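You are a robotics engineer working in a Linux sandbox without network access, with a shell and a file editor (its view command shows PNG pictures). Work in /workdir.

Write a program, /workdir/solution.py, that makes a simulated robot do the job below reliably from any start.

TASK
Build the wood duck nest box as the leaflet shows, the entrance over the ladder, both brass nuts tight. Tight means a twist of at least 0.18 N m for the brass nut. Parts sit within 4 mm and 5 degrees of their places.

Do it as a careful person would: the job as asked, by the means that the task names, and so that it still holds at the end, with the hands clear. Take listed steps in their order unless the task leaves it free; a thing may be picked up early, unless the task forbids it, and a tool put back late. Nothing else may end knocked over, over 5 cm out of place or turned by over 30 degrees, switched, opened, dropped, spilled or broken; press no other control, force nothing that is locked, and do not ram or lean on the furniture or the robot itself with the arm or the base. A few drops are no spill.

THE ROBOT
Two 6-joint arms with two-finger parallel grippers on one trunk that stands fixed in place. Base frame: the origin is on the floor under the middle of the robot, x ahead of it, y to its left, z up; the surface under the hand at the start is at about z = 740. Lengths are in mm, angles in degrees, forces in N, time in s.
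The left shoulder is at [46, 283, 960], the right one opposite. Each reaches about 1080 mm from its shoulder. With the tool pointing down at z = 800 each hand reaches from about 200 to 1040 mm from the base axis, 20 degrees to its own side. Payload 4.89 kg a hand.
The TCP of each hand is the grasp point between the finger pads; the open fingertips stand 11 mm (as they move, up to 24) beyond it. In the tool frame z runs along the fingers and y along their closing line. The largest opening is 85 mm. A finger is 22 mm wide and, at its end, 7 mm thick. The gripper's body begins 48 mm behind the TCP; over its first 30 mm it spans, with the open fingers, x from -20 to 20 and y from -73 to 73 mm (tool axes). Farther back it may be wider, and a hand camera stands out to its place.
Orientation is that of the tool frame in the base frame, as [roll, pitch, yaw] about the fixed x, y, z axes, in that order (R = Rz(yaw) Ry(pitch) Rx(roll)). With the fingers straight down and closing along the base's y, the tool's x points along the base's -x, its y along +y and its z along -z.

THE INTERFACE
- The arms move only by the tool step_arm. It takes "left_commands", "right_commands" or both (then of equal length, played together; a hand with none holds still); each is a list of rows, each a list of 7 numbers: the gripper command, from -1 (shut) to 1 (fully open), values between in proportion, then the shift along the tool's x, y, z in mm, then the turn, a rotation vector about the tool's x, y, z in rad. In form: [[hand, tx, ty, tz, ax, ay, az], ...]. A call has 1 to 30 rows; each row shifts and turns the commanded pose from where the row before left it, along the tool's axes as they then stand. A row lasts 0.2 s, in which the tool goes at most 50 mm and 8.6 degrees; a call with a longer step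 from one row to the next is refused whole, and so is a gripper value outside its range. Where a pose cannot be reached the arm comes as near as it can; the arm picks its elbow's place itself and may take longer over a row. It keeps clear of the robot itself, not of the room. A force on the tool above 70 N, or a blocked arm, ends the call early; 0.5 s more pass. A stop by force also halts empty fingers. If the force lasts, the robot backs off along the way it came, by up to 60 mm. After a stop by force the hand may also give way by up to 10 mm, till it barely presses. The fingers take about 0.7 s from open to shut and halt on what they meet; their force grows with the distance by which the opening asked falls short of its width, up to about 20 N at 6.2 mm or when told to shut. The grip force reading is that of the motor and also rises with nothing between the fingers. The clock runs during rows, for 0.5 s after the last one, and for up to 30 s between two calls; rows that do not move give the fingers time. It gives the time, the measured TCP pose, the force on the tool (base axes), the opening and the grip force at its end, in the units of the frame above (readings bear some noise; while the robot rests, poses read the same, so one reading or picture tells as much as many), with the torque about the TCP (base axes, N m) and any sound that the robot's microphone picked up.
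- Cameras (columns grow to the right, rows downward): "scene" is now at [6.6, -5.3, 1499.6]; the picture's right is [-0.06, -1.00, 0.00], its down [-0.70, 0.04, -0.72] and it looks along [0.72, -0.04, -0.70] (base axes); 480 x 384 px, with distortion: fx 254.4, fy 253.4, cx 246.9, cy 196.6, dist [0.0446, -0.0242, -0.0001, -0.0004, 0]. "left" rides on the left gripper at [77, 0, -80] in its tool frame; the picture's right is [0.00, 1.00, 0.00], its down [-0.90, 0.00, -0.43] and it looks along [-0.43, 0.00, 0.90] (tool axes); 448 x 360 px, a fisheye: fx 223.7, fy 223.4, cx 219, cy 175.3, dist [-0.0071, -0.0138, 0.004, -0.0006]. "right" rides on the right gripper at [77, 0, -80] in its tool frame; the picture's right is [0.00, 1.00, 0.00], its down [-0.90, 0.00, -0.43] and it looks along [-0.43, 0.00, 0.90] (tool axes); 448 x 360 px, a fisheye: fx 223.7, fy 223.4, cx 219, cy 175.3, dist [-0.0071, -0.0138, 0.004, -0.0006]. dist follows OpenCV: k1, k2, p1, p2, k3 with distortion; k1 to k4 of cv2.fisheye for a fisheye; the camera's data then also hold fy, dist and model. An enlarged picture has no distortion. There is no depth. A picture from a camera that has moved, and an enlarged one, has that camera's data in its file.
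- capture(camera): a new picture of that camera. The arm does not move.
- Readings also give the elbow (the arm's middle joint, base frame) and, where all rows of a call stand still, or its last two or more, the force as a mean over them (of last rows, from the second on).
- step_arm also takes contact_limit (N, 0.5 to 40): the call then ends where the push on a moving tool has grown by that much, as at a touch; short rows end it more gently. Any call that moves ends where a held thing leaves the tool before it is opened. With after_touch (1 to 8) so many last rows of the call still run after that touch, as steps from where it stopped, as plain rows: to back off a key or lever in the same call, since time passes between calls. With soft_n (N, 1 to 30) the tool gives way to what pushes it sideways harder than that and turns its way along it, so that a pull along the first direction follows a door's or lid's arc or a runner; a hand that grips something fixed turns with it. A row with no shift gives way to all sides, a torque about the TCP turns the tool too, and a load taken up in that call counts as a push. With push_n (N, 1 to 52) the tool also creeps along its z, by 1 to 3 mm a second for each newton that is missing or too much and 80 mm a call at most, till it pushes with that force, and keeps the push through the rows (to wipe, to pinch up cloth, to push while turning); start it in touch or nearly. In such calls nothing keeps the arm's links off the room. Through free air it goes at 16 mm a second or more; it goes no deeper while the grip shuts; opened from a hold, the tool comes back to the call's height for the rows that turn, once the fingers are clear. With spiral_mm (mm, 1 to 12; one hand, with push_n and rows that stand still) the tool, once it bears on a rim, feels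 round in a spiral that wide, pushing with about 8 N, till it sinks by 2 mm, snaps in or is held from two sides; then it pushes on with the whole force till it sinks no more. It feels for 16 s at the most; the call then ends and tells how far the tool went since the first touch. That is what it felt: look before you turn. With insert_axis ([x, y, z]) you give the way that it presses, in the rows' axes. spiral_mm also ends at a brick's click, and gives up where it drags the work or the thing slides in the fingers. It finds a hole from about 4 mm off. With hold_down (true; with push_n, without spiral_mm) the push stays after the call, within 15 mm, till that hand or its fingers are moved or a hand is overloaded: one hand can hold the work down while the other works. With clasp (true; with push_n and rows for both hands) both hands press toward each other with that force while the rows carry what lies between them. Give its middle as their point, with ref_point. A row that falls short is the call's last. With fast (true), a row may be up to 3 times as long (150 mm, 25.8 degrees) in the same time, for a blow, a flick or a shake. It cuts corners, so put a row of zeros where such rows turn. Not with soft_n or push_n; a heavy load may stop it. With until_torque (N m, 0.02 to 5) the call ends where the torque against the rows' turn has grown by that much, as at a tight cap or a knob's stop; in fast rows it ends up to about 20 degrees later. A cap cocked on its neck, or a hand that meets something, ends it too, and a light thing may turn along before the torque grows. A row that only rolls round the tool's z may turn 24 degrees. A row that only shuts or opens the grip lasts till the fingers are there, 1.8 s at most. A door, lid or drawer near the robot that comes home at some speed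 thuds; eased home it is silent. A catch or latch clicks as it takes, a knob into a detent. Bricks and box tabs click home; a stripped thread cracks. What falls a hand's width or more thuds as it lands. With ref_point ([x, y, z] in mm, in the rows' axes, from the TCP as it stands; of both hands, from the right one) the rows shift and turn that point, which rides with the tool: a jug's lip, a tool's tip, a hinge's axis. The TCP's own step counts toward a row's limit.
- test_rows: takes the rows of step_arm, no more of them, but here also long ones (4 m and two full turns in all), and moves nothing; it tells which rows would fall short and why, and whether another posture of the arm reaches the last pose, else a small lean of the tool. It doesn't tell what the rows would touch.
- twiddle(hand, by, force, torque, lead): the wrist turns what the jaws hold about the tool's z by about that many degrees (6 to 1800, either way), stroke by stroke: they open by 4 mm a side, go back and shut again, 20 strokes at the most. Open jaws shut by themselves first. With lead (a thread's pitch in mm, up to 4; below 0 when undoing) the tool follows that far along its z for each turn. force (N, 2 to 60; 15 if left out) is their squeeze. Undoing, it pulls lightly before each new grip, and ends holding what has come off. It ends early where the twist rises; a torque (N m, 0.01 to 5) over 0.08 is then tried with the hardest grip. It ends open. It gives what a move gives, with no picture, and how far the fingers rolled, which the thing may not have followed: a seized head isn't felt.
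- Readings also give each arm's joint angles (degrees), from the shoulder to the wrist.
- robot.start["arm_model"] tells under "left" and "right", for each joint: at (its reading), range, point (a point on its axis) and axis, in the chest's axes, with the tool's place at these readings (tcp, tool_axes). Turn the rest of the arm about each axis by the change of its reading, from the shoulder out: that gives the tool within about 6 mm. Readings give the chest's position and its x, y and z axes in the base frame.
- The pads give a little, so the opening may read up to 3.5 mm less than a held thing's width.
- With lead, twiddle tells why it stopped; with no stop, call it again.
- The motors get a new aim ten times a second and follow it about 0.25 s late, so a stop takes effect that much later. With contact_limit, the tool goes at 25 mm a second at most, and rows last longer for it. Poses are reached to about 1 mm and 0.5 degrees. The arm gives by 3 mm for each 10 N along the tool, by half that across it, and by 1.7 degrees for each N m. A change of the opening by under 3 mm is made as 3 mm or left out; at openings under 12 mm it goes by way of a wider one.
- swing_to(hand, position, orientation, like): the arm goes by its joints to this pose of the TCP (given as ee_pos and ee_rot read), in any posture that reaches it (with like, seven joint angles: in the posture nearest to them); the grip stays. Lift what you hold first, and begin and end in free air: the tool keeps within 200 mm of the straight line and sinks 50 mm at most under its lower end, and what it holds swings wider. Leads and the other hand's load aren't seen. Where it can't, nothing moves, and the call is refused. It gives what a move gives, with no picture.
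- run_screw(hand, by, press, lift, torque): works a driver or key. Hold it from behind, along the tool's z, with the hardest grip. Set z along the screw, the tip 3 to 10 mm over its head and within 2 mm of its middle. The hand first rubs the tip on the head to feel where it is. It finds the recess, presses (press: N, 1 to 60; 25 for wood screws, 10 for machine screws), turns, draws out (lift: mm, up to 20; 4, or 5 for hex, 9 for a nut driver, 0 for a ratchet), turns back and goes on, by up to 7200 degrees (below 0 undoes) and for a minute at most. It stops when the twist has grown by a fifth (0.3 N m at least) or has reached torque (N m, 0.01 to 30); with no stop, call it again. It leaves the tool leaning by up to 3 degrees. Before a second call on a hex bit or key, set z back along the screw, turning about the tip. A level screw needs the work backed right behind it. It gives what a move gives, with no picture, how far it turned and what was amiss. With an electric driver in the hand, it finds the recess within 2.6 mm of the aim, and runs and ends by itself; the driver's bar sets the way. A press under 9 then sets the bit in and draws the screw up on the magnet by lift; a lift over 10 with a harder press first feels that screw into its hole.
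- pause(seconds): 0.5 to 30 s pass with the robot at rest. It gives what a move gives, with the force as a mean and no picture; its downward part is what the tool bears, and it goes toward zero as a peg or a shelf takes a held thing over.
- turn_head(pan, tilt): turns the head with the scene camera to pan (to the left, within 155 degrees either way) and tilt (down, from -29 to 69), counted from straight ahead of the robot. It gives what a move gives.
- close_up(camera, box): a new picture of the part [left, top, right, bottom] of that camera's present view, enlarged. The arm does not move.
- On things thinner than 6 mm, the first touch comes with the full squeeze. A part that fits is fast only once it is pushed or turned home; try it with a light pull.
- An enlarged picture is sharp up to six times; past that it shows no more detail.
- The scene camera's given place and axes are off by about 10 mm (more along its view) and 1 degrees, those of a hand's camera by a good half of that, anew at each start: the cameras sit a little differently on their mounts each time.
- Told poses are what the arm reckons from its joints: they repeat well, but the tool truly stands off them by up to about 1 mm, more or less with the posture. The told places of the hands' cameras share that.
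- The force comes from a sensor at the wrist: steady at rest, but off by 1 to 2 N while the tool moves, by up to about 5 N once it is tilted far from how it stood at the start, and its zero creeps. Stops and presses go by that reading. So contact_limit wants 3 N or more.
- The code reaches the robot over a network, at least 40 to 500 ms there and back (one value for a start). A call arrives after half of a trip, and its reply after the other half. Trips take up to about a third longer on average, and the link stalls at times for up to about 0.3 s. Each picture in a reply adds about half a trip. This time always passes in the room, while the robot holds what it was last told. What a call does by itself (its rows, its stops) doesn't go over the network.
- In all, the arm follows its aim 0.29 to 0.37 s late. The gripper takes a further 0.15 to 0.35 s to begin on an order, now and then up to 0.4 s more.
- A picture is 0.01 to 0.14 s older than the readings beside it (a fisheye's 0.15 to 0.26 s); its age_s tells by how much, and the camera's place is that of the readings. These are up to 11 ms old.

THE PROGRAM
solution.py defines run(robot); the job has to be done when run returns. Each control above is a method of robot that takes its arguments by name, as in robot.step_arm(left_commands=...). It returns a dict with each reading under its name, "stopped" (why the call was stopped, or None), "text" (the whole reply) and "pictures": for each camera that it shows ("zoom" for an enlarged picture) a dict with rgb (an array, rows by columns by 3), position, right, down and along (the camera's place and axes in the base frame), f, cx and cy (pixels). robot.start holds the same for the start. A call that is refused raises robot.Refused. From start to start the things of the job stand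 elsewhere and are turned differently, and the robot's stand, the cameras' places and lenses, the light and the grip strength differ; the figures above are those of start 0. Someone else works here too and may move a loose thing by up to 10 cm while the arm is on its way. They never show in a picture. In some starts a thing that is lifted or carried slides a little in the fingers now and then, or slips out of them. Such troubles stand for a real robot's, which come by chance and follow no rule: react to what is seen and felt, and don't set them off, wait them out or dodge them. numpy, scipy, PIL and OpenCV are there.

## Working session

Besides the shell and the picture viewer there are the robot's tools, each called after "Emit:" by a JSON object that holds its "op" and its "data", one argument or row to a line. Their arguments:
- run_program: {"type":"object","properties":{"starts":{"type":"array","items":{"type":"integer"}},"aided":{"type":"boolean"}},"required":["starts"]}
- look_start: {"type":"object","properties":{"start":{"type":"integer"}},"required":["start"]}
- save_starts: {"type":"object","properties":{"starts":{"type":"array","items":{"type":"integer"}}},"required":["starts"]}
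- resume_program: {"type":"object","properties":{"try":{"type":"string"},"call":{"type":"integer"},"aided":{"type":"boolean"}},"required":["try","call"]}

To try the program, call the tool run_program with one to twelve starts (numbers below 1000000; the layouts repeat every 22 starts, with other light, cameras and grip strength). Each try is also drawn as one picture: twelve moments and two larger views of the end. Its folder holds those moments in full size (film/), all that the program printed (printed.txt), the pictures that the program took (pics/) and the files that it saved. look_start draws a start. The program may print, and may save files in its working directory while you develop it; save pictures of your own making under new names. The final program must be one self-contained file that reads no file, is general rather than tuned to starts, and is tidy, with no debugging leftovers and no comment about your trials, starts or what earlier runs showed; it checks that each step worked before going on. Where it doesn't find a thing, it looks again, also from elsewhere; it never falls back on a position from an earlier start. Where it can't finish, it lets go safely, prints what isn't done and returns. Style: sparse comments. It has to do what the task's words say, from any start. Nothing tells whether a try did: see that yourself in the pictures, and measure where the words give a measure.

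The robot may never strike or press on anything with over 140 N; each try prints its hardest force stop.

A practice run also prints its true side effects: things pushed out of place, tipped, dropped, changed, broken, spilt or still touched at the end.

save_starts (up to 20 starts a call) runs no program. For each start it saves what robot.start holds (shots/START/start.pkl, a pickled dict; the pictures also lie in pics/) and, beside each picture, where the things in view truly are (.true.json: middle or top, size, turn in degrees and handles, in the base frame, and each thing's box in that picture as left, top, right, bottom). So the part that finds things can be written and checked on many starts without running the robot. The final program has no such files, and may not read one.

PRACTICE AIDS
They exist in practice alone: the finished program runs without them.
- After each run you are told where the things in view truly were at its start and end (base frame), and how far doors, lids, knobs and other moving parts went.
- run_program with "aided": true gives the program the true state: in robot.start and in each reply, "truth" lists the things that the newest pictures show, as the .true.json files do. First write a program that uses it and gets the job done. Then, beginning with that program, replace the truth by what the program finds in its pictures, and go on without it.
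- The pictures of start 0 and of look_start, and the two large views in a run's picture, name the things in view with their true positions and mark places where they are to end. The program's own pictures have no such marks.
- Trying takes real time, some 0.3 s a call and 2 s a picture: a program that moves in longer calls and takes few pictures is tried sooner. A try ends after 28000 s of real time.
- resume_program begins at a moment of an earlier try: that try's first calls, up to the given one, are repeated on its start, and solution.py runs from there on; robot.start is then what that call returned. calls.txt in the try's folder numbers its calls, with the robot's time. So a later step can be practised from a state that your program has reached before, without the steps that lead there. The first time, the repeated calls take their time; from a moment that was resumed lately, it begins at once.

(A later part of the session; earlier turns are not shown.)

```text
  65   SEEK nut False spot [998 -67 760] middle [671.2 -61.3 746.1] 0 x [1.00 0.00 0.00] z [-0.00 -0.00 1.00]
  74   SEEK nut False spot [998 -403 760] middle [671.2 -61.3 746.1] 0 x [1.00 0.00 0.00] z [-0.00 -0.00 1.00]
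  81   SEEK nut False spot [718 269 760] middle [671.2 -61.3 746.1] 0 x [1.00 0.00 0.00] z [-0.00 -0.00 1.00]
  87   SEEK nut False spot [998 269 760] middle [671.2 -61.3 746.1] 0 x [1.00 0.00 0.00] z [-0.00 -0.00 1.00]
  93   SEEK nut False spot [718 605 760] middle [671.2 -61.3 746.1] 0 x [1.00 0.00 0.00] z [-0.00 -0.00 1.00]
  99   SEEK nut False spot [998 605 760] middle [671.2 -61.3 746.1] 0 x [1.00 0.00 0.00] z [-0.00 -0.00 1.00]
the nut was not found: it may show once the racks are empty
 101    fit nut [-0.3 1.1 0.0 0.0 0.0 0.0] 0.97/142
 104   took nut NUT_GRIPS left at [621.6 260.4 740.0] 0 [0.00 -0.00 1.00] grip [2.0 -7.3 28.3] [-0.11 0.41 -0.91] off [-0.3 -0.0 0.0 0.0 -0.1 0.3] gap 27.6
 111    fit nut [-0.1 1.5 0.0 0.0 0.0 0.0] 0.97/142
 111   set down at [882.1 642.8 740.0] 180 [0.00 0.00 1.00]
 113    fit ladder [-0.2 -1.0 0.0 -0.0 -0.0 -0.1] 0.80/482
 116   took ladder LADDER_GRIPS left at [628.3 124.2 740.0] -84 [-0.00 0.00 1.00] grip [10.7 0.0 25.2] [-0.71 0.00 -0.71] off [0.2 0.0 0.2 -0.0 -0.1 0.1] gap 49.9
 118    fit ladder [-0.4 -0.9 2.1 0.1 0.2 0.2] 0.82/363
 118    fit floor [0.4 -0.8 -0.0 -0.0 -0.0 -0.1] 0.80/578
 120    step_arm left {'contact_limit': 6} [742.5 88.7 873.1] F [-1.5 -1.2 1.3] gap 49.9 -> CONTACT | 
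 121    step_arm left {'push_n': 8} [742.1 88.4 872.9] F [-2.1 -1.2 5.9] gap 49.9 -> None | 
 121   seat True [0.0 -0.4 0.3 0.0 -0.6 0.1] box [835.5 92.9 740.0] 93.1
 124    fit ladder [-0.2 -0.4 -0.1 -0.0 -0.0 -0.2] 0.88/370
 124   installed ladder [-0.8 0.2 0.0 0.0 0.0 0.0]
 124 == 2 bringing the floor within reach  t=392 real=71811
 126    fit floor [-0.1 0.7 -0.0 -0.0 0.0 0.1] 0.84/560
 129   took floor FLOOR_GRIPS left at [834.8 92.7 740.0] 93 [-0.00 -0.00 1.00] grip [97.5 0.0 65.5] [0.00 0.00 -1.00] off [-0.4 0.0 -0.4 0.3 -0.0 -0.1] gap 14.9
 134    fit floor [-1.7 -0.7 -0.0 -0.0 -0.0 -0.3] 0.87/566
 134 == 3 standing the ladder upright  t=417 real=71847
 136    fit ladder [0.6 -0.9 0.0 -0.4 0.1 0.1] 0.87/252 | floor [0.8 -1.5 -0.0 0.0 -0.0 0.1] 0.89/375
 136 == 4 bringing the roof within reach  t=422 real=71854

start 113: the program ran to its end; ended at 280 s after 119 calls; force stops 0; side effects: none; picture: runs/026_start113/film.png
truly, at the start (base frame, mm): nest box floor middle [843.0, 75.0, 777.0], turned -90.0 degrees; wall board middle [740.0, 297.0, 804.0], turned 0.0 degrees; wall board middle [740.0, -197.0, 804.0], turned 0.0 degrees; wall board middle [740.0, 341.0, 804.0], turned 0.0 degrees; wall board middle [740.0, -241.0, 804.0], turned 0.0 degrees; wall board middle [740.0, 385.0, 804.0], turned 0.0 degrees; wall board middle [740.0, -285.0, 804.0], turned 0.0 degrees; wall board middle [740.0, 429.0, 804.0], turned 0.0 degrees; wall board middle [740.0, -329.0, 804.0], turned 0.0 degrees; entrance board middle [740.0, 253.0, 804.0], turned 0.0 degrees; wall board middle [740.0, -153.0, 804.0], turned 0.0 degrees; wall board middle [740.0, 473.0, 804.0], turned 0.0 degrees; wall board middle [740.0, -373.0, 804.0], turned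 0.0 degrees; top board middle [740.0, 517.0, 795.0], turned 0.0 degrees; top board middle [740.0, -417.0, 795.0], turned 0.0 degrees; duckling ladder middle [652.0, 63.0, 749.0], turned -6.0 degrees
truly, at the end (base frame, mm): nest box floor middle [683.0, 32.0, 777.0], turned -179.0 degrees; wall board middle [740.0, 297.0, 804.0], turned 0.0 degrees; wall board middle [740.0, -197.0, 804.0], turned 0.0 degrees; wall board middle [740.0, 341.0, 804.0], turned 0.0 degrees; wall board middle [740.0, -241.0, 804.0], turned 0.0 degrees; wall board middle [740.0, 385.0, 804.0], turned 0.0 degrees; wall board middle [740.0, -285.0, 804.0], turned 0.0 degrees; wall board middle [740.0, 429.0, 804.0], turned 0.0 degrees; wall board middle [740.0, -329.0, 804.0], turned 0.0 degrees; entrance board middle [740.0, 253.0, 804.0], turned 0.0 degrees; wall board middle [740.0, -153.0, 804.0], turned 0.0 degrees; wall board middle [740.0, 473.0, 804.0], turned 0.0 degrees; wall board middle [740.0, -373.0, 804.0], turned 0.0 degrees; top board middle [740.0, 517.0, 795.0], turned 0.0 degrees; top board middle [740.0, -417.0, 795.0], turned 0.0 degrees; duckling ladder middle [682.0, 106.0, 859.0], turned 1.0 degrees
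89.7 -108.9 750.5] -39 x [0.78 -0.62 0.07] z [0.08 -0.01 -1.00]
  48    fit nut [-1.9 -0.6 -0.2 0.1 -0.2 0.0] 0.79/210
  51   took nut BOSS_GRIPS left at [588.1 -107.2 756.7] -39 [0.07 -0.01 -1.00] grip [-11.9 -6.9 -10.3] [0.66 0.38 0.64] off [0.5 0.0 0.2 0.1 -0.1 0.5] gap 26.8
  54    step_arm left {'contact_limit': 4} [628.8 638.2 769.8] F [-0.1 0.5 0.3] gap 26.8 -> CONTACT | 
  57    fit nut [-0.0 -0.8 0.2 0.0 -0.0 0.0] 0.38/193
the nut is not where it was: trying again
  63   SEEK nut True spot [640 638 760] middle [649.0 642.5 753.9] 117 x [-0.27 0.53 0.80] z [0.96 0.11 0.25]
  69   SEEK nut True spot [650 643 754] middle [646.8 643.1 753.6] -86 x [0.04 -0.63 0.78] z [1.00 0.07 0.00]
  71    fit nut [-0.1 1.2 0.0 0.0 -0.0 0.0] 1.00/141
  74   took nut NUT_GRIPS left at [612.7 209.6 740.0] 0 [-0.00 -0.00 1.00] grip [-0.0 -7.6 28.3] [0.00 0.42 -0.91] off [0.6 -0.0 -0.1 -0.2 0.1 -0.1] gap 26.8
  78    step_arm left {'contact_limit': 4} [745.8 610.4 768.4] F [-0.4 -0.5 1.1] gap 26.8 -> CONTACT | 
  81    fit nut [-0.1 -1.6 0.0 0.0 -0.0 -0.0] 0.98/140
  81   set down at [745.6 602.0 740.0] 180 [0.00 0.00 1.00]
  83    fit ladder [0.4 -0.1 0.0 0.0 0.0 -0.1] 0.71/608
  86   took ladder LADDER_GRIPS left at [651.6 63.0 740.0] -96 [0.00 -0.00 1.00] grip [-4.3 0.0 25.2] [-0.71 0.00 -0.71] off [-0.9 -0.0 -0.2 -0.2 0.1 0.1] gap 50.0
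  88    fit ladder [-1.1 0.1 0.4 -0.2 1.3 0.1] 0.87/330
  88    fit floor [0.1 -0.8 0.0 -0.0 -0.0 0.0] 0.65/544
  90    step_arm left {'contact_limit': 6} [752.4 76.2 855.3] F [0.3 0.3 0.1] gap 50.0 -> CONTACT | 
  90   seat True [-0.0 -0.1 -0.2 0.1 -0.2 -0.2] box [843.9 76.1 740.0] 89.8
  93    fit ladder [-0.2 -0.3 1.6 0.1 0.1 -0.2] 0.76/335
  93   installed ladder [-0.3 1.4 0.0 0.0 0.0 0.1]
  93 == 2 bringing the floor within reach  t=226 real=71669
  96    fit floor [-1.1 0.7 0.0 0.0 -0.0 0.0] 0.63/548
  99   took floor FLOOR_GRIPS right at [843.2 75.0 740.0] 90 [0.00 -0.00 1.00] grip [-97.5 4.8 67.5] [-0.00 -0.26 -0.97] off [0.3 0.0 0.3 0.0 0.2 0.2] gap 14.8
 104    fit floor [-0.1 -0.8 -0.0 -0.0 0.0 -0.1] 0.55/561
 104 == 3 standing the ladder upright  t=252 real=71707
 107    fit ladder [0.3 -0.2 0.0 -0.2 0.0 -0.1] 0.73/292 | floor [-0.4 0.8 -0.0 0.0 -0.0 0.1] 0.92/393
 113    fit ladder [0.4 -0.5 0.0 -0.2 0.1 -0.2] 0.74/306 | floor [-0.1 0.6 -0.0 0.0 -0.0 0.0] 0.91/395
 119    fit ladder [0.3 0.2 0.0 0.1 0.0 0.1] 0.85/312 | floor [-0.6 0.6 -0.0 0.0 -0.0 -0.0] 0.86/401
 119 == 4 bringing the roof within reach  t=280 real=71744

start 114: the program ran to its end; ended at 211 s after 90 calls; force stops 0; side effects: none; picture: runs/026_start114/film.png
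truly, at the start (base frame, mm): nest box floor middle [815.0, 150.0, 777.0], turned -90.0 degrees; wall board middle [740.0, 397.0, 804.0], turned 0.0 degrees; wall board middle [740.0, -97.0, 804.0], turned 0.0 degrees; wall board middle [740.0, 441.0, 804.0], turned 0.0 degrees; wall board middle [740.0, -141.0, 804.0], turned 0.0 degrees; wall board middle [740.0, 485.0, 804.0], turned 0.0 degrees; wall board middle [740.0, -185.0, 804.0], turned 0.0 degrees; wall board middle [740.0, 529.0, 804.0], turned 0.0 degrees; wall board middle [740.0, -229.0, 804.0], turned 0.0 degrees; entrance board middle [740.0, 353.0, 804.0], turned 0.0 degrees; wall board middle [740.0, -53.0, 804.0], turned 0.0 degrees; wall board middle [740.0, 573.0, 804.0], turned 0.0 degrees; wall board middle [740.0, -273.0, 804.0], turned 0.0 degrees; top board middle [740.0, 617.0, 795.0], turned 0.0 degrees; top board middle [740.0, -317.0, 795.0], turned 0.0 degrees; duckling ladder middle [628.0, 186.0, 749.0], turned -4.0 degrees
truly, at the end (base frame, mm): nest box floor middle [683.0, 112.0, 777.0], turned -180.0 degrees; wall board middle [740.0, 397.0, 804.0], turned 0.0 degrees; wall board middle [740.0, -97.0, 804.0], turned 0.0 degrees; wall board middle [740.0, 441.0, 804.0], turned 0.0 degrees; wall board middle [740.0, -141.0, 804.0], turned 0.0 degrees; wall board middle [740.0, 485.0, 804.0], turned 0.0 degrees; wall board middle [740.0, -185.0, 804.0], turned 0.0 degrees; wall board middle [740.0, 529.0, 804.0], turned 0.0 degrees; wall board middle [740.0, -229.0, 804.0], turned 0.0 degrees; entrance board middle [740.0, 353.0, 804.0], turned 0.0 degrees; wall board middle [740.0, -53.0, 804.0], turned 0.0 degrees; wall board middle [740.0, 573.0, 804.0], turned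 0.0 degrees; wall board middle [740.0, -273.0, 804.0], turned 0.0 degrees; top board middle [740.0, 617.0, 795.0], turned 0.0 degrees; top board middle [740.0, -317.0, 795.0], turned 0.0 degrees; duckling ladder middle [683.0, 187.0, 859.0], turned 0.0 degrees
left at [762.0 307.2 740.0] 0 [-0.00 0.00 1.00] grip [-0.0 -6.1 28.2] [0.00 0.34 -0.94] off [0.2 0.0 0.2 0.1 -0.1 0.2] gap 27.9
  29   LETTING GO (test) of nut row 4 of 18 [811.3 299.2 915.1] 0
  30    SOUND ['heard: thud']
test drop: trying again
  38   SEEK nut True spot [811 299 760] middle [811.8 297.7 746.1] -91 x [-0.01 -1.00 0.00] z [-0.00 0.00 1.00]
  44   SEEK nut True spot [812 298 747] middle [811.8 298.5 746.1] 1 x [1.00 0.01 0.00] z [-0.00 -0.00 1.00]
  46    fit nut [-0.6 0.7 0.0 -0.0 -0.0 0.0] 0.90/31
  49   took nut NUT_GRIPS left at [811.3 299.2 740.0] 1 [-0.00 -0.00 1.00] grip [-0.0 -4.6 27.9] [0.00 0.26 -0.97] off [0.1 -0.0 0.1 0.1 -0.1 -0.0] gap 27.6
  53    step_arm left {'contact_limit': 4} [882.5 690.3 767.7] F [0.2 0.2 0.7] gap 27.6 -> CONTACT | 
  56    fit nut [-0.3 0.8 0.0 0.0 0.0 -0.0] 1.00/141
  56   set down at [882.3 685.2 740.0] 180 [0.00 0.00 1.00]
  58    fit nut [-0.5 -0.5 0.0 -0.0 -0.0 -0.0] 0.94/118
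  61   took nut NUT_GRIPS left at [824.7 -16.5 740.0] -0 [-0.00 0.00 1.00] grip [0.0 6.1 28.2] [-0.00 -0.34 -0.94] off [0.7 -0.0 -0.3 -0.2 0.0 -0.3] gap 26.7
  64    step_arm left {'contact_limit': 4} [657.7 708.1 767.9] F [0.4 -0.3 1.0] gap 26.7 -> CONTACT | 
  67    fit nut [0.1 -0.1 0.0 -0.0 -0.0 -0.0] 0.99/141
  67   set down at [658.3 701.2 740.0] 0 [0.00 0.00 1.00]
  69    fit ladder [-1.1 -0.3 0.0 0.0 -0.0 -0.1] 0.75/521
  72   took ladder LADDER_GRIPS left at [628.0 185.3 740.0] -94 [0.00 -0.00 1.00] grip [10.7 0.0 25.2] [-0.71 0.00 -0.71] off [-0.2 -0.0 0.0 0.3 -0.1 0.1] gap 49.9
  74    fit ladder [-1.2 -0.5 1.0 -0.2 0.8 0.0] 0.93/386
  74    fit floor [-0.0 0.7 -0.0 -0.0 -0.0 -0.2] 0.82/572
  76    step_arm left {'contact_limit': 6} [722.4 150.3 870.2] F [-2.3 -0.7 1.7] gap 49.9 -> CONTACT | 
  76   seat True [-0.0 0.3 -0.3 0.2 -0.1 0.2] box [814.7 149.3 740.0] 89.9
  79    fit ladder [0.7 -0.2 -0.2 0.0 0.0 -0.3] 0.83/368
  79   installed ladder [0.4 -0.5 0.0 0.0 0.0 0.2]
  79 == 2 bringing the floor within reach  t=186 real=71582
  81    fit floor [-0.5 0.0 0.0 -0.0 0.0 0.2] 0.83/652
  84   took floor FLOOR_GRIPS left at [814.7 148.9 740.0] 90 [-0.00 0.00 1.00] grip [97.5 0.0 65.5] [0.00 0.00 -1.00] off [-0.4 -0.0 -0.3 -0.2 -0.4 0.1] gap 14.9
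  88    fit floor [0.1 -0.8 -0.0 -0.0 0.0 0.1] 0.88/641
  88 == 3 standing the ladder upright  t=207 real=71614
  90    fit ladder [0.7 -0.1 0.0 -0.0 0.1 -0.2] 0.90/322 | floor [0.3 -0.8 -0.0 0.0 -0.0 -0.2] 0.84/397
  90 == 4 bringing the roof within reach  t=211 real=71619

start 115: the program ran to its end; ended at 215 s after 93 calls; force stops 0; side effects: none; picture: runs/026_start115/film.png
truly, at the start (base frame, mm): nest box floor middle [935.0, 71.0, 777.0], turned -7.0 degrees; wall board middle [740.0, 297.0, 804.0], turned 0.0 degrees; wall board middle [740.0, -197.0, 804.0], turned 0.0 degrees; wall board middle [740.0, 341.0, 804.0], turned 0.0 degrees; wall board middle [740.0, -241.0, 804.0], turned 0.0 degrees; wall board middle [740.0, 385.0, 804.0], turned 0.0 degrees; wall board middle [740.0, -285.0, 804.0], turned 0.0 degrees; wall board middle [740.0, 429.0, 804.0], turned 0.0 degrees; wall board middle [740.0, -329.0, 804.0], turned 0.0 degrees; entrance board middle [740.0, 253.0, 804.0], turned 0.0 degrees; wall board middle [740.0, -153.0, 804.0], turned 0.0 degrees; wall board middle [740.0, 473.0, 804.0], turned 0.0 degrees; wall board middle [740.0, -373.0, 804.0], turned 0.0 degrees; top board middle [740.0, 517.0, 795.0], turned 0.0 degrees; top board middle [740.0, -417.0, 795.0], turned 0.0 degrees; duckling ladder middle [657.0, 63.0, 749.0], turned 19.0 degrees
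truly, at the end (base frame, mm): nest box floor middle [684.0, 33.0, 777.0], turned 180.0 degrees; wall board middle [740.0, 297.0, 804.0], turned 0.0 degrees; wall board middle [740.0, -197.0, 804.0], turned 0.0 degrees; wall board middle [740.0, 341.0, 804.0], turned 0.0 degrees; wall board middle [740.0, -241.0, 804.0], turned 0.0 degrees; wall board middle [740.0, 385.0, 804.0], turned 0.0 degrees; wall board middle [740.0, -285.0, 804.0], turned 0.0 degrees; wall board middle [740.0, 429.0, 804.0], turned 0.0 degrees; wall board middle [740.0, -329.0, 804.0], turned 0.0 degrees; entrance board middle [740.0, 253.0, 804.0], turned 0.0 degrees; wall board middle [740.0, -153.0, 804.0], turned 0.0 degrees; wall board middle [740.0, 473.0, 804.0], turned 0.0 degrees; wall board middle [740.0, -373.0, 804.0], turned 0.0 degrees; top board middle [740.0, 517.0, 795.0], turned 0.0 degrees; top board middle [740.0, -417.0, 795.0], turned 0.0 degrees; duckling ladder middle [685.0, 108.0, 859.0], turned 0.0 degrees
 took nut NUT_GRIPS left at [721.6 201.5 740.0] 0 [0.00 -0.00 1.00] grip [-0.0 -6.1 28.2] [0.00 0.34 -0.94] off [0.2 -0.0 0.2 0.1 -0.1 -0.2] gap 27.5
  29   LETTING GO (test) of nut row 4 of 30 [732.9 197.5 856.7] -3
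test drop: trying again
  38   SEEK nut True spot [733 198 760] middle [733.8 196.1 746.1] -0 x [1.00 -0.00 0.00] z [-0.00 0.00 1.00]
  44   SEEK nut True spot [734 196 748] middle [733.3 196.7 746.1] 128 x [-0.62 0.78 -0.00] z [-0.00 0.00 1.00]
  46    fit nut [0.3 0.1 0.0 -0.0 -0.0 -0.0] 0.99/141
  49   took nut NUT_GRIPS left at [733.1 196.8 740.0] 128 [0.00 -0.00 1.00] grip [-4.3 4.3 28.2] [0.24 -0.24 -0.94] off [0.4 0.0 -0.3 0.3 0.0 0.2] gap 26.8
  52    step_arm left {'contact_limit': 4} [629.6 606.8 767.5] F [1.3 0.3 1.7] gap 26.8 -> CONTACT | 
  55    fit nut [0.4 0.8 0.0 -0.0 -0.0 -0.0] 1.00/140
  55   set down at [634.3 602.0 740.0] 0 [0.00 0.00 1.00]
  58    fit nut [-1.1 -0.0 0.0 -0.0 0.0 -0.0] 0.99/142
  61   took nut NUT_GRIPS right at [662.6 -105.4 740.0] -0 [-0.00 0.00 1.00] grip [0.0 6.1 28.2] [-0.00 -0.34 -0.94] off [-0.5 0.0 0.2 0.0 -0.1 -0.0] gap 27.2
  65    step_arm right {'contact_limit': 4} [875.0 -555.2 768.2] F [-1.5 -0.2 1.4] gap 27.2 -> CONTACT | 
  68    fit nut [-0.0 -1.0 0.0 -0.0 -0.0 -0.0] 0.99/141
  68   set down at [874.3 -550.0 740.0] 180 [0.00 0.00 1.00]
  70    fit ladder [0.2 -0.9 0.0 -0.0 -0.0 0.2] 0.90/504
  73   took ladder LADDER_GRIPS right at [656.3 62.1 740.0] -71 [-0.00 0.00 1.00] grip [10.7 0.0 25.2] [-0.71 0.00 -0.71] off [0.0 0.0 -0.2 0.0 -0.2 -0.0] gap 50.0
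  75    fit ladder [-1.7 0.0 1.1 0.0 1.3 0.0] 0.79/351
  75    fit floor [1.5 -0.8 -0.0 -0.0 -0.0 0.0] 0.80/574
  77    step_arm right {'contact_limit': 6} [922.5 -21.6 869.6] F [-2.3 -0.8 2.7] gap 50.0 -> CONTACT | 
  77   seat True [0.0 -0.0 0.1 -0.1 0.1 -0.0] box [933.7 71.2 740.0] 173.1
  80    fit ladder [-0.0 0.5 -0.0 -0.0 -0.1 -0.1] 0.73/368
  80   installed ladder [0.4 0.1 0.0 0.0 0.0 -0.1]
  80 == 2 bringing the floor within reach  t=181 real=71436
  83    fit floor [-2.1 0.2 0.0 -0.0 0.0 -0.3] 0.59/581
  86   took floor FLOOR_GRIPS left at [935.8 70.7 740.0] 173 [-0.00 -0.00 1.00] grip [97.5 4.8 67.5] [-0.00 -0.26 -0.97] off [1.2 -0.0 0.3 -0.3 0.0 -0.1] gap 14.8
  91    fit floor [0.7 1.3 -0.0 0.0 0.0 -0.0] 0.79/630
  91 == 3 standing the ladder upright  t=211 real=71484
  93    fit ladder [0.3 -0.2 0.0 -0.0 0.0 -0.1] 0.84/261 | floor [0.3 -0.3 -0.0 0.0 -0.0 -0.0] 0.82/403
  93 == 4 bringing the roof within reach  t=215 real=71491

start 116: the program ran to its end; ended at 462 s after 161 calls; force stops 0; side effects: none; picture: runs/026_start116/film.png
truly, at the start (base frame, mm): nest box floor middle [814.0, 49.0, 777.0], turned -92.0 degrees; wall board middle [740.0, 297.0, 804.0], turned 0.0 degrees; wall board middle [740.0, -197.0, 804.0], turned 0.0 degrees; wall board middle [740.0, 341.0, 804.0], turned 0.0 degrees; wall board middle [740.0, -241.0, 804.0], turned 0.0 degrees; wall board middle [740.0, 385.0, 804.0], turned 0.0 degrees; wall board middle [740.0, -285.0, 804.0], turned 0.0 degrees; wall board middle [740.0, 429.0, 804.0], turned 0.0 degrees; wall board middle [740.0, -329.0, 804.0], turned 0.0 degrees; entrance board middle [740.0, 253.0, 804.0], turned 0.0 degrees; wall board middle [740.0, -153.0, 804.0],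 turned 0.0 degrees; wall board middle [740.0, 473.0, 804.0], turned 0.0 degrees; wall board middle [740.0, -373.0, 804.0], turned 0.0 degrees; top board middle [740.0, 517.0, 795.0], turned 0.0 degrees; top board middle [740.0, -417.0, 795.0], turned 0.0 degrees; duckling ladder middle [622.0, 66.0, 749.0], turned 5.0 degrees
truly, at the end (base frame, mm): nest box floor middle [814.0, 49.0, 777.0], turned -92.0 degrees; wall board middle [740.0, 297.0, 804.0], turned 0.0 degrees; wall board middle [740.0, -197.0, 804.0], turned 0.0 degrees; wall board middle [740.0, 341.0, 804.0], turned 0.0 degrees; wall board middle [740.0, -241.0, 804.0], turned 0.0 degrees; wall board middle [740.0, 385.0, 804.0], turned 0.0 degrees; wall board middle [740.0, -285.0, 804.0], turned 0.0 degrees; wall board middle [740.0, 429.0, 804.0], turned 0.0 degrees; wall board middle [740.0, -329.0, 804.0], turned 0.0 degrees; entrance board middle [740.0, 253.0, 804.0], turned 0.0 degrees; wall board middle [740.0, -153.0, 804.0], turned 0.0 degrees; wall board middle [740.0, 473.0, 804.0], turned 0.0 degrees; wall board middle [740.0, -373.0, 804.0], turned 0.0 degrees; top board middle [740.0, 517.0, 795.0], turned 0.0 degrees; top board middle [740.0, -417.0, 795.0], turned 0.0 degrees; duckling ladder middle [736.0, 53.0, 859.0], turned 88.0 degrees
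------------------------------------------------------------------------------------------------------------------------------------------------------------------------------------------------------------------------------------------------------------------------------------------------------------------------------------------------------------------------------------------------------------------------------------------------------------------------------------------------------------------------------------------------------------------------------------------------------------------------------------------------------------------------------------------------------------------------------------------------------------------------------------------------------------------------------------------------------------------------------------------------------------------------------------------------------------------------------------------------------------------------------------------------------------------------------------------------------------------------------------------------------------------------------------------------------------------------------------------------------------------------------------------------------------------------------------------------------------------------------------------------------------------------------------------------------------------------------------------------------------------------------------------------------------------------------------------------------------------------------------------------------------------------------------------------------------------------------------------------------------------------------------------------------------------------------------------------------------------------------------------------------------------------------------------------------------------------------------------------------------------------------------------------------------------------------------------------------------------------------------------------------------------------------------------------------------------------------------------------------------------------------------------------------------------------------------------------------------------------------------------------------------------------------------------------------------------------------------------------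--------------------------------------------------------
 161 FAILED the floor could not be handled

start 117: the program ran to its end; ended at 363 s after 125 calls; force stops 0; side effects: none; picture: runs/026_start117/film.png
truly, at the start (base frame, mm): nest box floor middle [884.0, -12.0, 777.0], turned 77.0 degrees; wall board middle [740.0, 247.0, 804.0], turned 0.0 degrees; wall board middle [740.0, -247.0, 804.0], turned 0.0 degrees; wall board middle [740.0, 291.0, 804.0], turned 0.0 degrees; wall board middle [740.0, -291.0, 804.0], turned 0.0 degrees; wall board middle [740.0, 335.0, 804.0], turned 0.0 degrees; wall board middle [740.0, -335.0, 804.0], turned 0.0 degrees; wall board middle [740.0, 379.0, 804.0], turned 0.0 degrees; wall board middle [740.0, -379.0, 804.0], turned 0.0 degrees; entrance board middle [740.0, 203.0, 804.0], turned 0.0 degrees; wall board middle [740.0, -203.0, 804.0], turned 0.0 degrees; wall board middle [740.0, 423.0, 804.0], turned 0.0 degrees; wall board middle [740.0, -423.0, 804.0], turned 0.0 degrees; top board middle [740.0, 467.0, 795.0], turned 0.0 degrees; top board middle [740.0, -467.0, 795.0], turned 0.0 degrees; duckling ladder middle [646.0, -15.0, 749.0], turned 13.0 degrees
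truly, at the end (base frame, mm): nest box floor middle [683.0, 1.0, 777.0], turned -180.0 degrees; wall board middle [740.0, 247.0, 804.0], turned 0.0 degrees; wall board middle [740.0, -247.0, 804.0], turned 0.0 degrees; wall board middle [740.0, 291.0, 804.0], turned 0.0 degrees; wall board middle [740.0, -291.0, 804.0], turned 0.0 degrees; wall board middle [740.0, 335.0, 804.0], turned 0.0 degrees; wall board middle [740.0, -335.0, 804.0], turned 0.0 degrees; wall board middle [740.0, 379.0, 804.0], turned 0.0 degrees; wall board middle [740.0, -379.0, 804.0], turned 0.0 degrees; entrance board middle [740.0, 203.0, 804.0], turned 0.0 degrees; wall board middle [740.0, -203.0, 804.0], turned 0.0 degrees; wall board middle [740.0, 423.0, 804.0], turned 0.0 degrees; wall board middle [740.0, -423.0, 804.0], turned 0.0 degrees; top board middle [740.0, 467.0, 795.0], turned 0.0 degrees; top board middle [740.0, -467.0, 795.0], turned 0.0 degrees; duckling ladder middle [684.0, 76.0, 859.0], turned -180.0 degrees
-0.00 0.00] z [-0.00 -0.00 1.00]
  45   SEEK nut True spot [698 -156 747] middle [700.3 -156.2 748.8] 179 x [-1.00 0.01 0.00] z [-0.00 -0.01 -1.00]
the nut is out of reach: trying again
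  52   SEEK nut True spot [700 -156 760] middle [700.2 -156.2 741.1] 0 x [1.00 0.00 0.01] z [-0.01 0.00 1.00]
  59   SEEK nut True spot [700 -156 743] middle [700.0 -156.1 748.5] 0 x [1.00 0.00 0.01] z [0.01 -0.01 -1.00]
the nut is out of reach: trying again
  66   SEEK nut True spot [700 -156 760] middle [700.1 -156.0 741.4] -180 x [-1.00 -0.00 -0.01] z [-0.01 0.01 1.00]
  73   SEEK nut True spot [700 -156 743] middle [699.6 -156.2 749.0] -17 x [0.96 -0.29 0.00] z [0.00 0.00 -1.00]
the nut is out of reach: trying again
  80   SEEK nut True spot [700 -156 760] middle [699.9 -156.2 741.2] 163 x [-0.96 0.29 -0.01] z [-0.00 0.01 1.00]
  87   SEEK nut True spot [700 -156 743] middle [700.1 -155.7 748.7] -179 x [-1.00 -0.02 0.01] z [-0.01 0.05 -1.00]
the nut could not be handled: it stays where it lies for now
  90    fit nut [0.0 0.2 0.0 0.0 -0.0 0.0] 0.99/141
  93   took nut NUT_GRIPS left at [592.0 165.6 740.0] 0 [-0.00 -0.00 1.00] grip [-5.3 -5.3 28.3] [0.30 0.30 -0.91] off [0.4 -0.0 -0.2 0.0 -0.0 -0.4] gap 28.0
  99    fit nut [-0.0 -0.0 0.0 0.0 -0.0 0.0] 0.99/141
  99   set down at [881.7 544.9 740.0] -90 [0.00 0.00 1.00]
 102    fit ladder [-0.3 0.8 0.0 0.0 -0.0 0.3] 0.79/398
 105   took ladder LADDER_GRIPS right at [646.5 -14.1 740.0] -77 [-0.00 0.00 1.00] grip [-4.3 0.0 25.2] [-0.71 0.00 -0.71] off [-0.4 0.0 -0.3 0.0 -0.1 -0.1] gap 50.0
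 107    fit ladder [-1.1 0.6 -0.9 0.1 0.3 -0.1] 0.83/333
 107    fit floor [-0.1 -1.8 -0.0 -0.0 -0.0 0.0] 0.82/350
 109    step_arm right {'contact_limit': 6} [939.8 -24.6 853.7] F [0.7 -1.8 1.5] gap 50.0 -> CONTACT | 
 109   seat True [-0.0 -0.6 -0.2 -0.1 -0.4 0.1] box [882.7 -10.3 740.0] -102.9
 112    fit ladder [0.0 0.1 -0.3 -0.0 0.0 0.1] 0.73/343
 112   installed ladder [0.3 0.5 0.0 0.0 0.0 -0.1]
 112 == 2 bringing the floor within reach  t=330 real=71686
 115    fit floor [0.0 1.5 -0.0 0.0 0.0 0.0] 0.86/342
 118   took floor FLOOR_GRIPS left at [884.2 -10.7 740.0] -103 [0.00 0.00 1.00] grip [-97.5 -4.8 67.5] [0.00 0.26 -0.97] off [0.1 0.0 0.1 0.1 -0.3 0.2] gap 14.8
 123    fit floor [0.6 0.4 0.0 0.0 -0.0 -0.3] 0.86/322
 123 == 3 standing the ladder upright  t=358 real=71728
 125    fit ladder [0.5 -0.1 0.0 -0.0 0.1 0.2] 0.89/254 | floor [0.3 0.1 -0.0 0.0 -0.0 0.3] 0.90/384
 125 == 4 bringing the roof within reach  t=363 real=71733

start 118: the program ran to its end; ended at 331 s after 132 calls; force stops 0; side effects: none; picture: runs/026_start118/film.png
truly, at the start (base frame, mm): nest box floor middle [821.0, 60.0, 777.0], turned -91.0 degrees; wall board middle [740.0, 297.0, 804.0], turned 0.0 degrees; wall board middle [740.0, -197.0, 804.0], turned 0.0 degrees; wall board middle [740.0, 341.0, 804.0], turned 0.0 degrees; wall board middle [740.0, -241.0, 804.0], turned 0.0 degrees; wall board middle [740.0, 385.0, 804.0], turned 0.0 degrees; wall board middle [740.0, -285.0, 804.0], turned 0.0 degrees; wall board middle [740.0, 429.0, 804.0], turned 0.0 degrees; wall board middle [740.0, -329.0, 804.0], turned 0.0 degrees; entrance board middle [740.0, 253.0, 804.0], turned 0.0 degrees; wall board middle [740.0, -153.0, 804.0], turned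 0.0 degrees; wall board middle [740.0, 473.0, 804.0], turned 0.0 degrees; wall board middle [740.0, -373.0, 804.0], turned 0.0 degrees; top board middle [740.0, 517.0, 795.0], turned 0.0 degrees; top board middle [740.0, -417.0, 795.0], turned 0.0 degrees; duckling ladder middle [630.0, 34.0, 749.0], turned 2.0 degrees
truly, at the end (base frame, mm): nest box floor middle [681.0, 29.0, 777.0], turned -180.0 degrees; wall board middle [740.0, 297.0, 804.0], turned 0.0 degrees; wall board middle [740.0, -197.0, 804.0], turned 0.0 degrees; wall board middle [740.0, 341.0, 804.0], turned 0.0 degrees; wall board middle [740.0, -241.0, 804.0], turned 0.0 degrees; wall board middle [740.0, 385.0, 804.0], turned 0.0 degrees; wall board middle [740.0, -285.0, 804.0], turned 0.0 degrees; wall board middle [740.0, 429.0, 804.0], turned 0.0 degrees; wall board middle [740.0, -329.0, 804.0], turned 0.0 degrees; entrance board middle [740.0, 253.0, 804.0], turned 0.0 degrees; wall board middle [740.0, -153.0, 804.0], turned 0.0 degrees; wall board middle [740.0, 473.0, 804.0], turned 0.0 degrees; wall board middle [740.0, -373.0, 804.0], turned 0.0 degrees; top board middle [740.0, 517.0, 795.0], turned 0.0 degrees; top board middle [740.0, -417.0, 795.0], turned 0.0 degrees; duckling ladder middle [680.0, 105.0, 859.0], turned 0.0 degrees
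 203.0 750.1] -152 x [-0.88 -0.47 -0.02] z [0.01 0.03 -1.00]
the nut is out of reach: trying again
  62   SEEK nut True spot [781 203 760] middle [781.3 202.7 749.1] -152 x [-0.88 -0.47 -0.02] z [0.01 0.03 -1.00]
  68   SEEK nut True spot [781 203 748] middle [781.2 202.8 749.7] 64 x [0.44 0.90 0.01] z [0.00 0.01 -1.00]
the nut is out of reach: trying again
  74   SEEK nut True spot [781 203 760] middle [781.0 202.6 746.1] 64 x [0.44 0.90 0.00] z [0.00 -0.00 1.00]
  80   SEEK nut True spot [781 203 747] middle [781.2 203.0 749.7] 117 x [-0.46 0.89 0.04] z [-0.00 0.05 -1.00]
the nut could not be handled: it stays where it lies for now
  83    fit nut [-1.0 -0.8 0.0 0.0 -0.0 0.0] 0.80/59
  86   took nut NUT_GRIPS right at [782.0 -113.7 740.0] 0 [-0.00 -0.00 1.00] grip [0.0 8.9 28.2] [-0.00 -0.50 -0.87] off [-0.5 0.0 -0.1 0.3 0.1 -0.0] gap 27.5
  90    step_arm right {'contact_limit': 4} [823.1 -574.7 768.3] F [0.4 0.2 1.4] gap 27.5 -> CONTACT | 
  93    fit nut [-0.0 0.7 0.0 -0.0 -0.0 -0.0] 0.99/142
  93   set down at [822.7 -566.7 740.0] 180 [0.00 0.00 1.00]
  96    fit ladder [-0.5 0.1 0.0 0.0 0.0 -0.0] 0.79/448
  99   took ladder LADDER_GRIPS left at [629.8 33.9 740.0] -88 [0.00 0.00 1.00] grip [-19.3 0.0 25.2] [-0.71 0.00 -0.71] off [0.3 0.0 -0.3 -0.0 0.0 0.5] gap 49.9
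 101    fit ladder [-1.6 0.2 -0.2 -0.4 -0.2 0.3] 0.75/267
 101    fit ladder [0.6 0.5 -0.3 -0.3 -1.1 0.2] 0.79/263
 101    fit floor [0.4 0.0 0.0 0.0 -0.0 -0.2] 0.79/547
 103    step_arm left {'contact_limit': 6} [728.7 61.6 839.2] F [1.5 -0.2 0.2] gap 49.9 -> CONTACT | 
 103   seat True [0.0 -0.3 -0.3 -0.2 -0.4 -0.1] box [820.9 60.5 740.0] 89.0
 106    fit ladder [0.9 -0.4 -0.2 0.0 0.0 -0.1] 0.70/316
 106   installed ladder [-0.9 -0.5 0.0 0.0 0.0 -0.1]
 106 == 2 bringing the floor within reach  t=270 real=71621
 109    fit floor [-0.8 0.4 0.0 0.0 -0.0 0.1] 0.63/476
 112   took floor FLOOR_GRIPS right at [820.5 59.6 740.0] 89 [0.00 -0.00 1.00] grip [-97.5 0.0 65.5] [0.00 0.00 -1.00] off [0.0 -0.0 0.3 -0.0 -0.1 -0.3] gap 14.7
 117    fit floor [-0.8 -0.5 0.0 -0.0 -0.0 0.2] 0.61/494
 117 == 3 standing the ladder upright  t=299 real=71661
 120    fit ladder [0.8 0.2 0.0 0.1 0.2 0.1] 0.74/286 | floor [1.0 0.4 -0.0 0.0 -0.0 0.1] 0.89/393
 126    fit ladder [0.5 0.4 0.0 -0.1 0.1 0.2] 0.76/269 | floor [0.3 0.2 -0.0 0.0 -0.0 -0.0] 0.85/392
 132    fit ladder [0.7 0.8 0.0 0.0 0.1 -0.3] 0.89/352 | floor [0.3 0.3 -0.0 0.0 -0.0 -0.0] 0.87/394
 132 == 4 bringing the roof within reach  t=330 real=71694

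start 119: the program ran to its end; ended at 381 s after 142 calls; force stops 0; side effects: nest nut0 on the floor; picture: runs/026_start119/film.png
truly, at the start (base frame, mm): nest box floor middle [875.0, 23.0, 777.0], turned -77.0 degrees; wall board middle [740.0, 297.0, 804.0], turned 0.0 degrees; wall board middle [740.0, -197.0, 804.0], turned 0.0 degrees; wall board middle [740.0, 341.0, 804.0], turned 0.0 degrees; wall board middle [740.0, -241.0, 804.0], turned 0.0 degrees; wall board middle [740.0, 385.0, 804.0], turned 0.0 degrees; wall board middle [740.0, -285.0, 804.0], turned 0.0 degrees; wall board middle [740.0, 429.0, 804.0], turned 0.0 degrees; wall board middle [740.0, -329.0, 804.0], turned 0.0 degrees; entrance board middle [740.0, 253.0, 804.0], turned 0.0 degrees; wall board middle [740.0, -153.0, 804.0], turned 0.0 degrees; wall board middle [740.0, 473.0, 804.0], turned 0.0 degrees; wall board middle [740.0, -373.0, 804.0], turned 0.0 degrees; top board middle [740.0, 517.0, 795.0], turned 0.0 degrees; top board middle [740.0, -417.0, 795.0], turned 0.0 degrees; duckling ladder middle [656.0, 44.0, 749.0], turned 10.0 degrees
truly, at the end (base frame, mm): nest box floor middle [683.0, 31.0, 777.0], turned 180.0 degrees; wall board middle [740.0, 297.0, 804.0], turned 0.0 degrees; wall board middle [740.0, -197.0, 804.0], turned 0.0 degrees; wall board middle [740.0, 341.0, 804.0], turned 0.0 degrees; wall board middle [740.0, -241.0, 804.0], turned 0.0 degrees; wall board middle [740.0, 385.0, 804.0], turned 0.0 degrees; wall board middle [740.0, -285.0, 804.0], turned 0.0 degrees; wall board middle [740.0, 429.0, 804.0], turned 0.0 degrees; wall board middle [740.0, -329.0, 804.0], turned 0.0 degrees; entrance board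 middle [740.0, 253.0, 804.0], turned 0.0 degrees; wall board middle [740.0, -153.0, 804.0], turned 0.0 degrees; wall board middle [740.0, 473.0, 804.0], turned 0.0 degrees; wall board middle [740.0, -373.0, 804.0], turned 0.0 degrees; top board middle [740.0, 517.0, 795.0], turned 0.0 degrees; top board middle [740.0, -417.0, 795.0], turned 0.0 degrees; duckling ladder middle [684.0, 107.0, 859.0], turned -1.0 degrees
9 x [0.34 -0.90 -0.29] z [-0.90 -0.22 -0.37]
  71   SEEK nut False spot [998 219 760] middle [800.0 4.4 768.3] -69 x [0.34 -0.90 -0.29] z [-0.90 -0.22 -0.37]
  78   SEEK nut False spot [718 553 760] middle [800.0 4.4 768.3] -69 x [0.34 -0.90 -0.29] z [-0.90 -0.22 -0.37]
  85   SEEK nut False spot [998 -115 760] middle [800.0 4.4 768.3] -69 x [0.34 -0.90 -0.29] z [-0.90 -0.22 -0.37]
  92   SEEK nut False spot [998 553 771] middle [800.0 4.4 768.3] -69 x [0.34 -0.90 -0.29] z [-0.90 -0.22 -0.37]
  99   SEEK nut False spot [718 -449 760] middle [800.0 4.4 768.3] -69 x [0.34 -0.90 -0.29] z [-0.90 -0.22 -0.37]
 105   SEEK nut False spot [998 -449 771] middle [800.0 4.4 768.3] -69 x [0.34 -0.90 -0.29] z [-0.90 -0.22 -0.37]
the nut was not found: it may show once the racks are empty
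 107    fit nut [-0.5 -0.7 0.0 -0.0 0.0 -0.0] 0.99/141
 110   took nut NUT_GRIPS right at [622.9 -108.3 740.0] -0 [0.00 0.00 1.00] grip [0.0 6.1 28.2] [-0.00 -0.34 -0.94] off [-0.0 -0.0 0.0 0.1 0.1 -0.0] gap 26.7
 114    step_arm right {'contact_limit': 4} [634.0 -572.5 767.9] F [1.7 0.4 0.2] gap 26.7 -> CONTACT | 
 117    fit nut [0.7 0.3 0.0 -0.0 0.0 0.0] 0.99/141
 117   set down at [633.9 -566.0 740.0] 180 [0.00 0.00 1.00]
 120    fit ladder [-0.0 1.1 0.0 -0.0 -0.0 0.3] 0.79/451
 123   took ladder LADDER_GRIPS left at [656.4 44.5 740.0] -80 [0.00 0.00 1.00] grip [-4.3 0.0 25.2] [-0.71 0.00 -0.71] off [-0.5 0.0 -0.2 0.3 0.0 0.0] gap 50.0
 125    fit ladder [-2.2 0.7 0.1 -0.3 0.0 0.2] 0.72/290
 125    fit ladder [0.0 0.5 -0.4 -0.2 0.3 0.0] 0.74/284
 125    fit ladder [-0.7 -0.3 -0.5 -0.0 2.0 0.1] 0.73/272
 125    fit floor [0.0 0.0 -0.0 -0.0 -0.0 -0.4] 0.76/563
 127    step_arm left {'contact_limit': 6} [784.3 2.2 854.6] F [1.6 -0.5 1.5] gap 50.0 -> CONTACT | 
 127   seat True [-0.0 0.4 -0.3 0.1 -0.3 -0.0] box [874.2 23.2 740.0] 103.0
 130    fit ladder [-0.3 -0.7 -0.0 0.1 0.1 0.1] 0.91/324
 130   installed ladder [-0.2 -0.4 0.0 0.0 0.0 0.1]
 130 == 2 bringing the floor within reach  t=355 real=71758
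 132    fit floor [-0.2 -0.1 0.0 -0.0 -0.0 0.4] 0.80/551
 135   took floor FLOOR_GRIPS left at [874.3 23.0 740.0] 103 [-0.00 -0.00 1.00] grip [97.5 4.8 67.5] [-0.00 -0.26 -0.97] off [-0.2 0.0 0.0 -0.1 -0.4 -0.0] gap 14.8
 140    fit floor [0.2 -0.1 0.0 0.0 0.0 0.1] 0.79/577
 140 == 3 standing the ladder upright  t=377 real=71790
 142    fit ladder [-0.2 0.9 0.0 0.5 -0.1 -0.1] 0.87/283 | floor [0.4 0.4 -0.0 0.0 -0.0 -0.2] 0.87/392
 142 == 4 bringing the roof within reach  t=381 real=71795

start 120: the program ran to its end; ended at 323 s after 119 calls; force stops 0; side effects: none; picture: runs/026_start120/film.png
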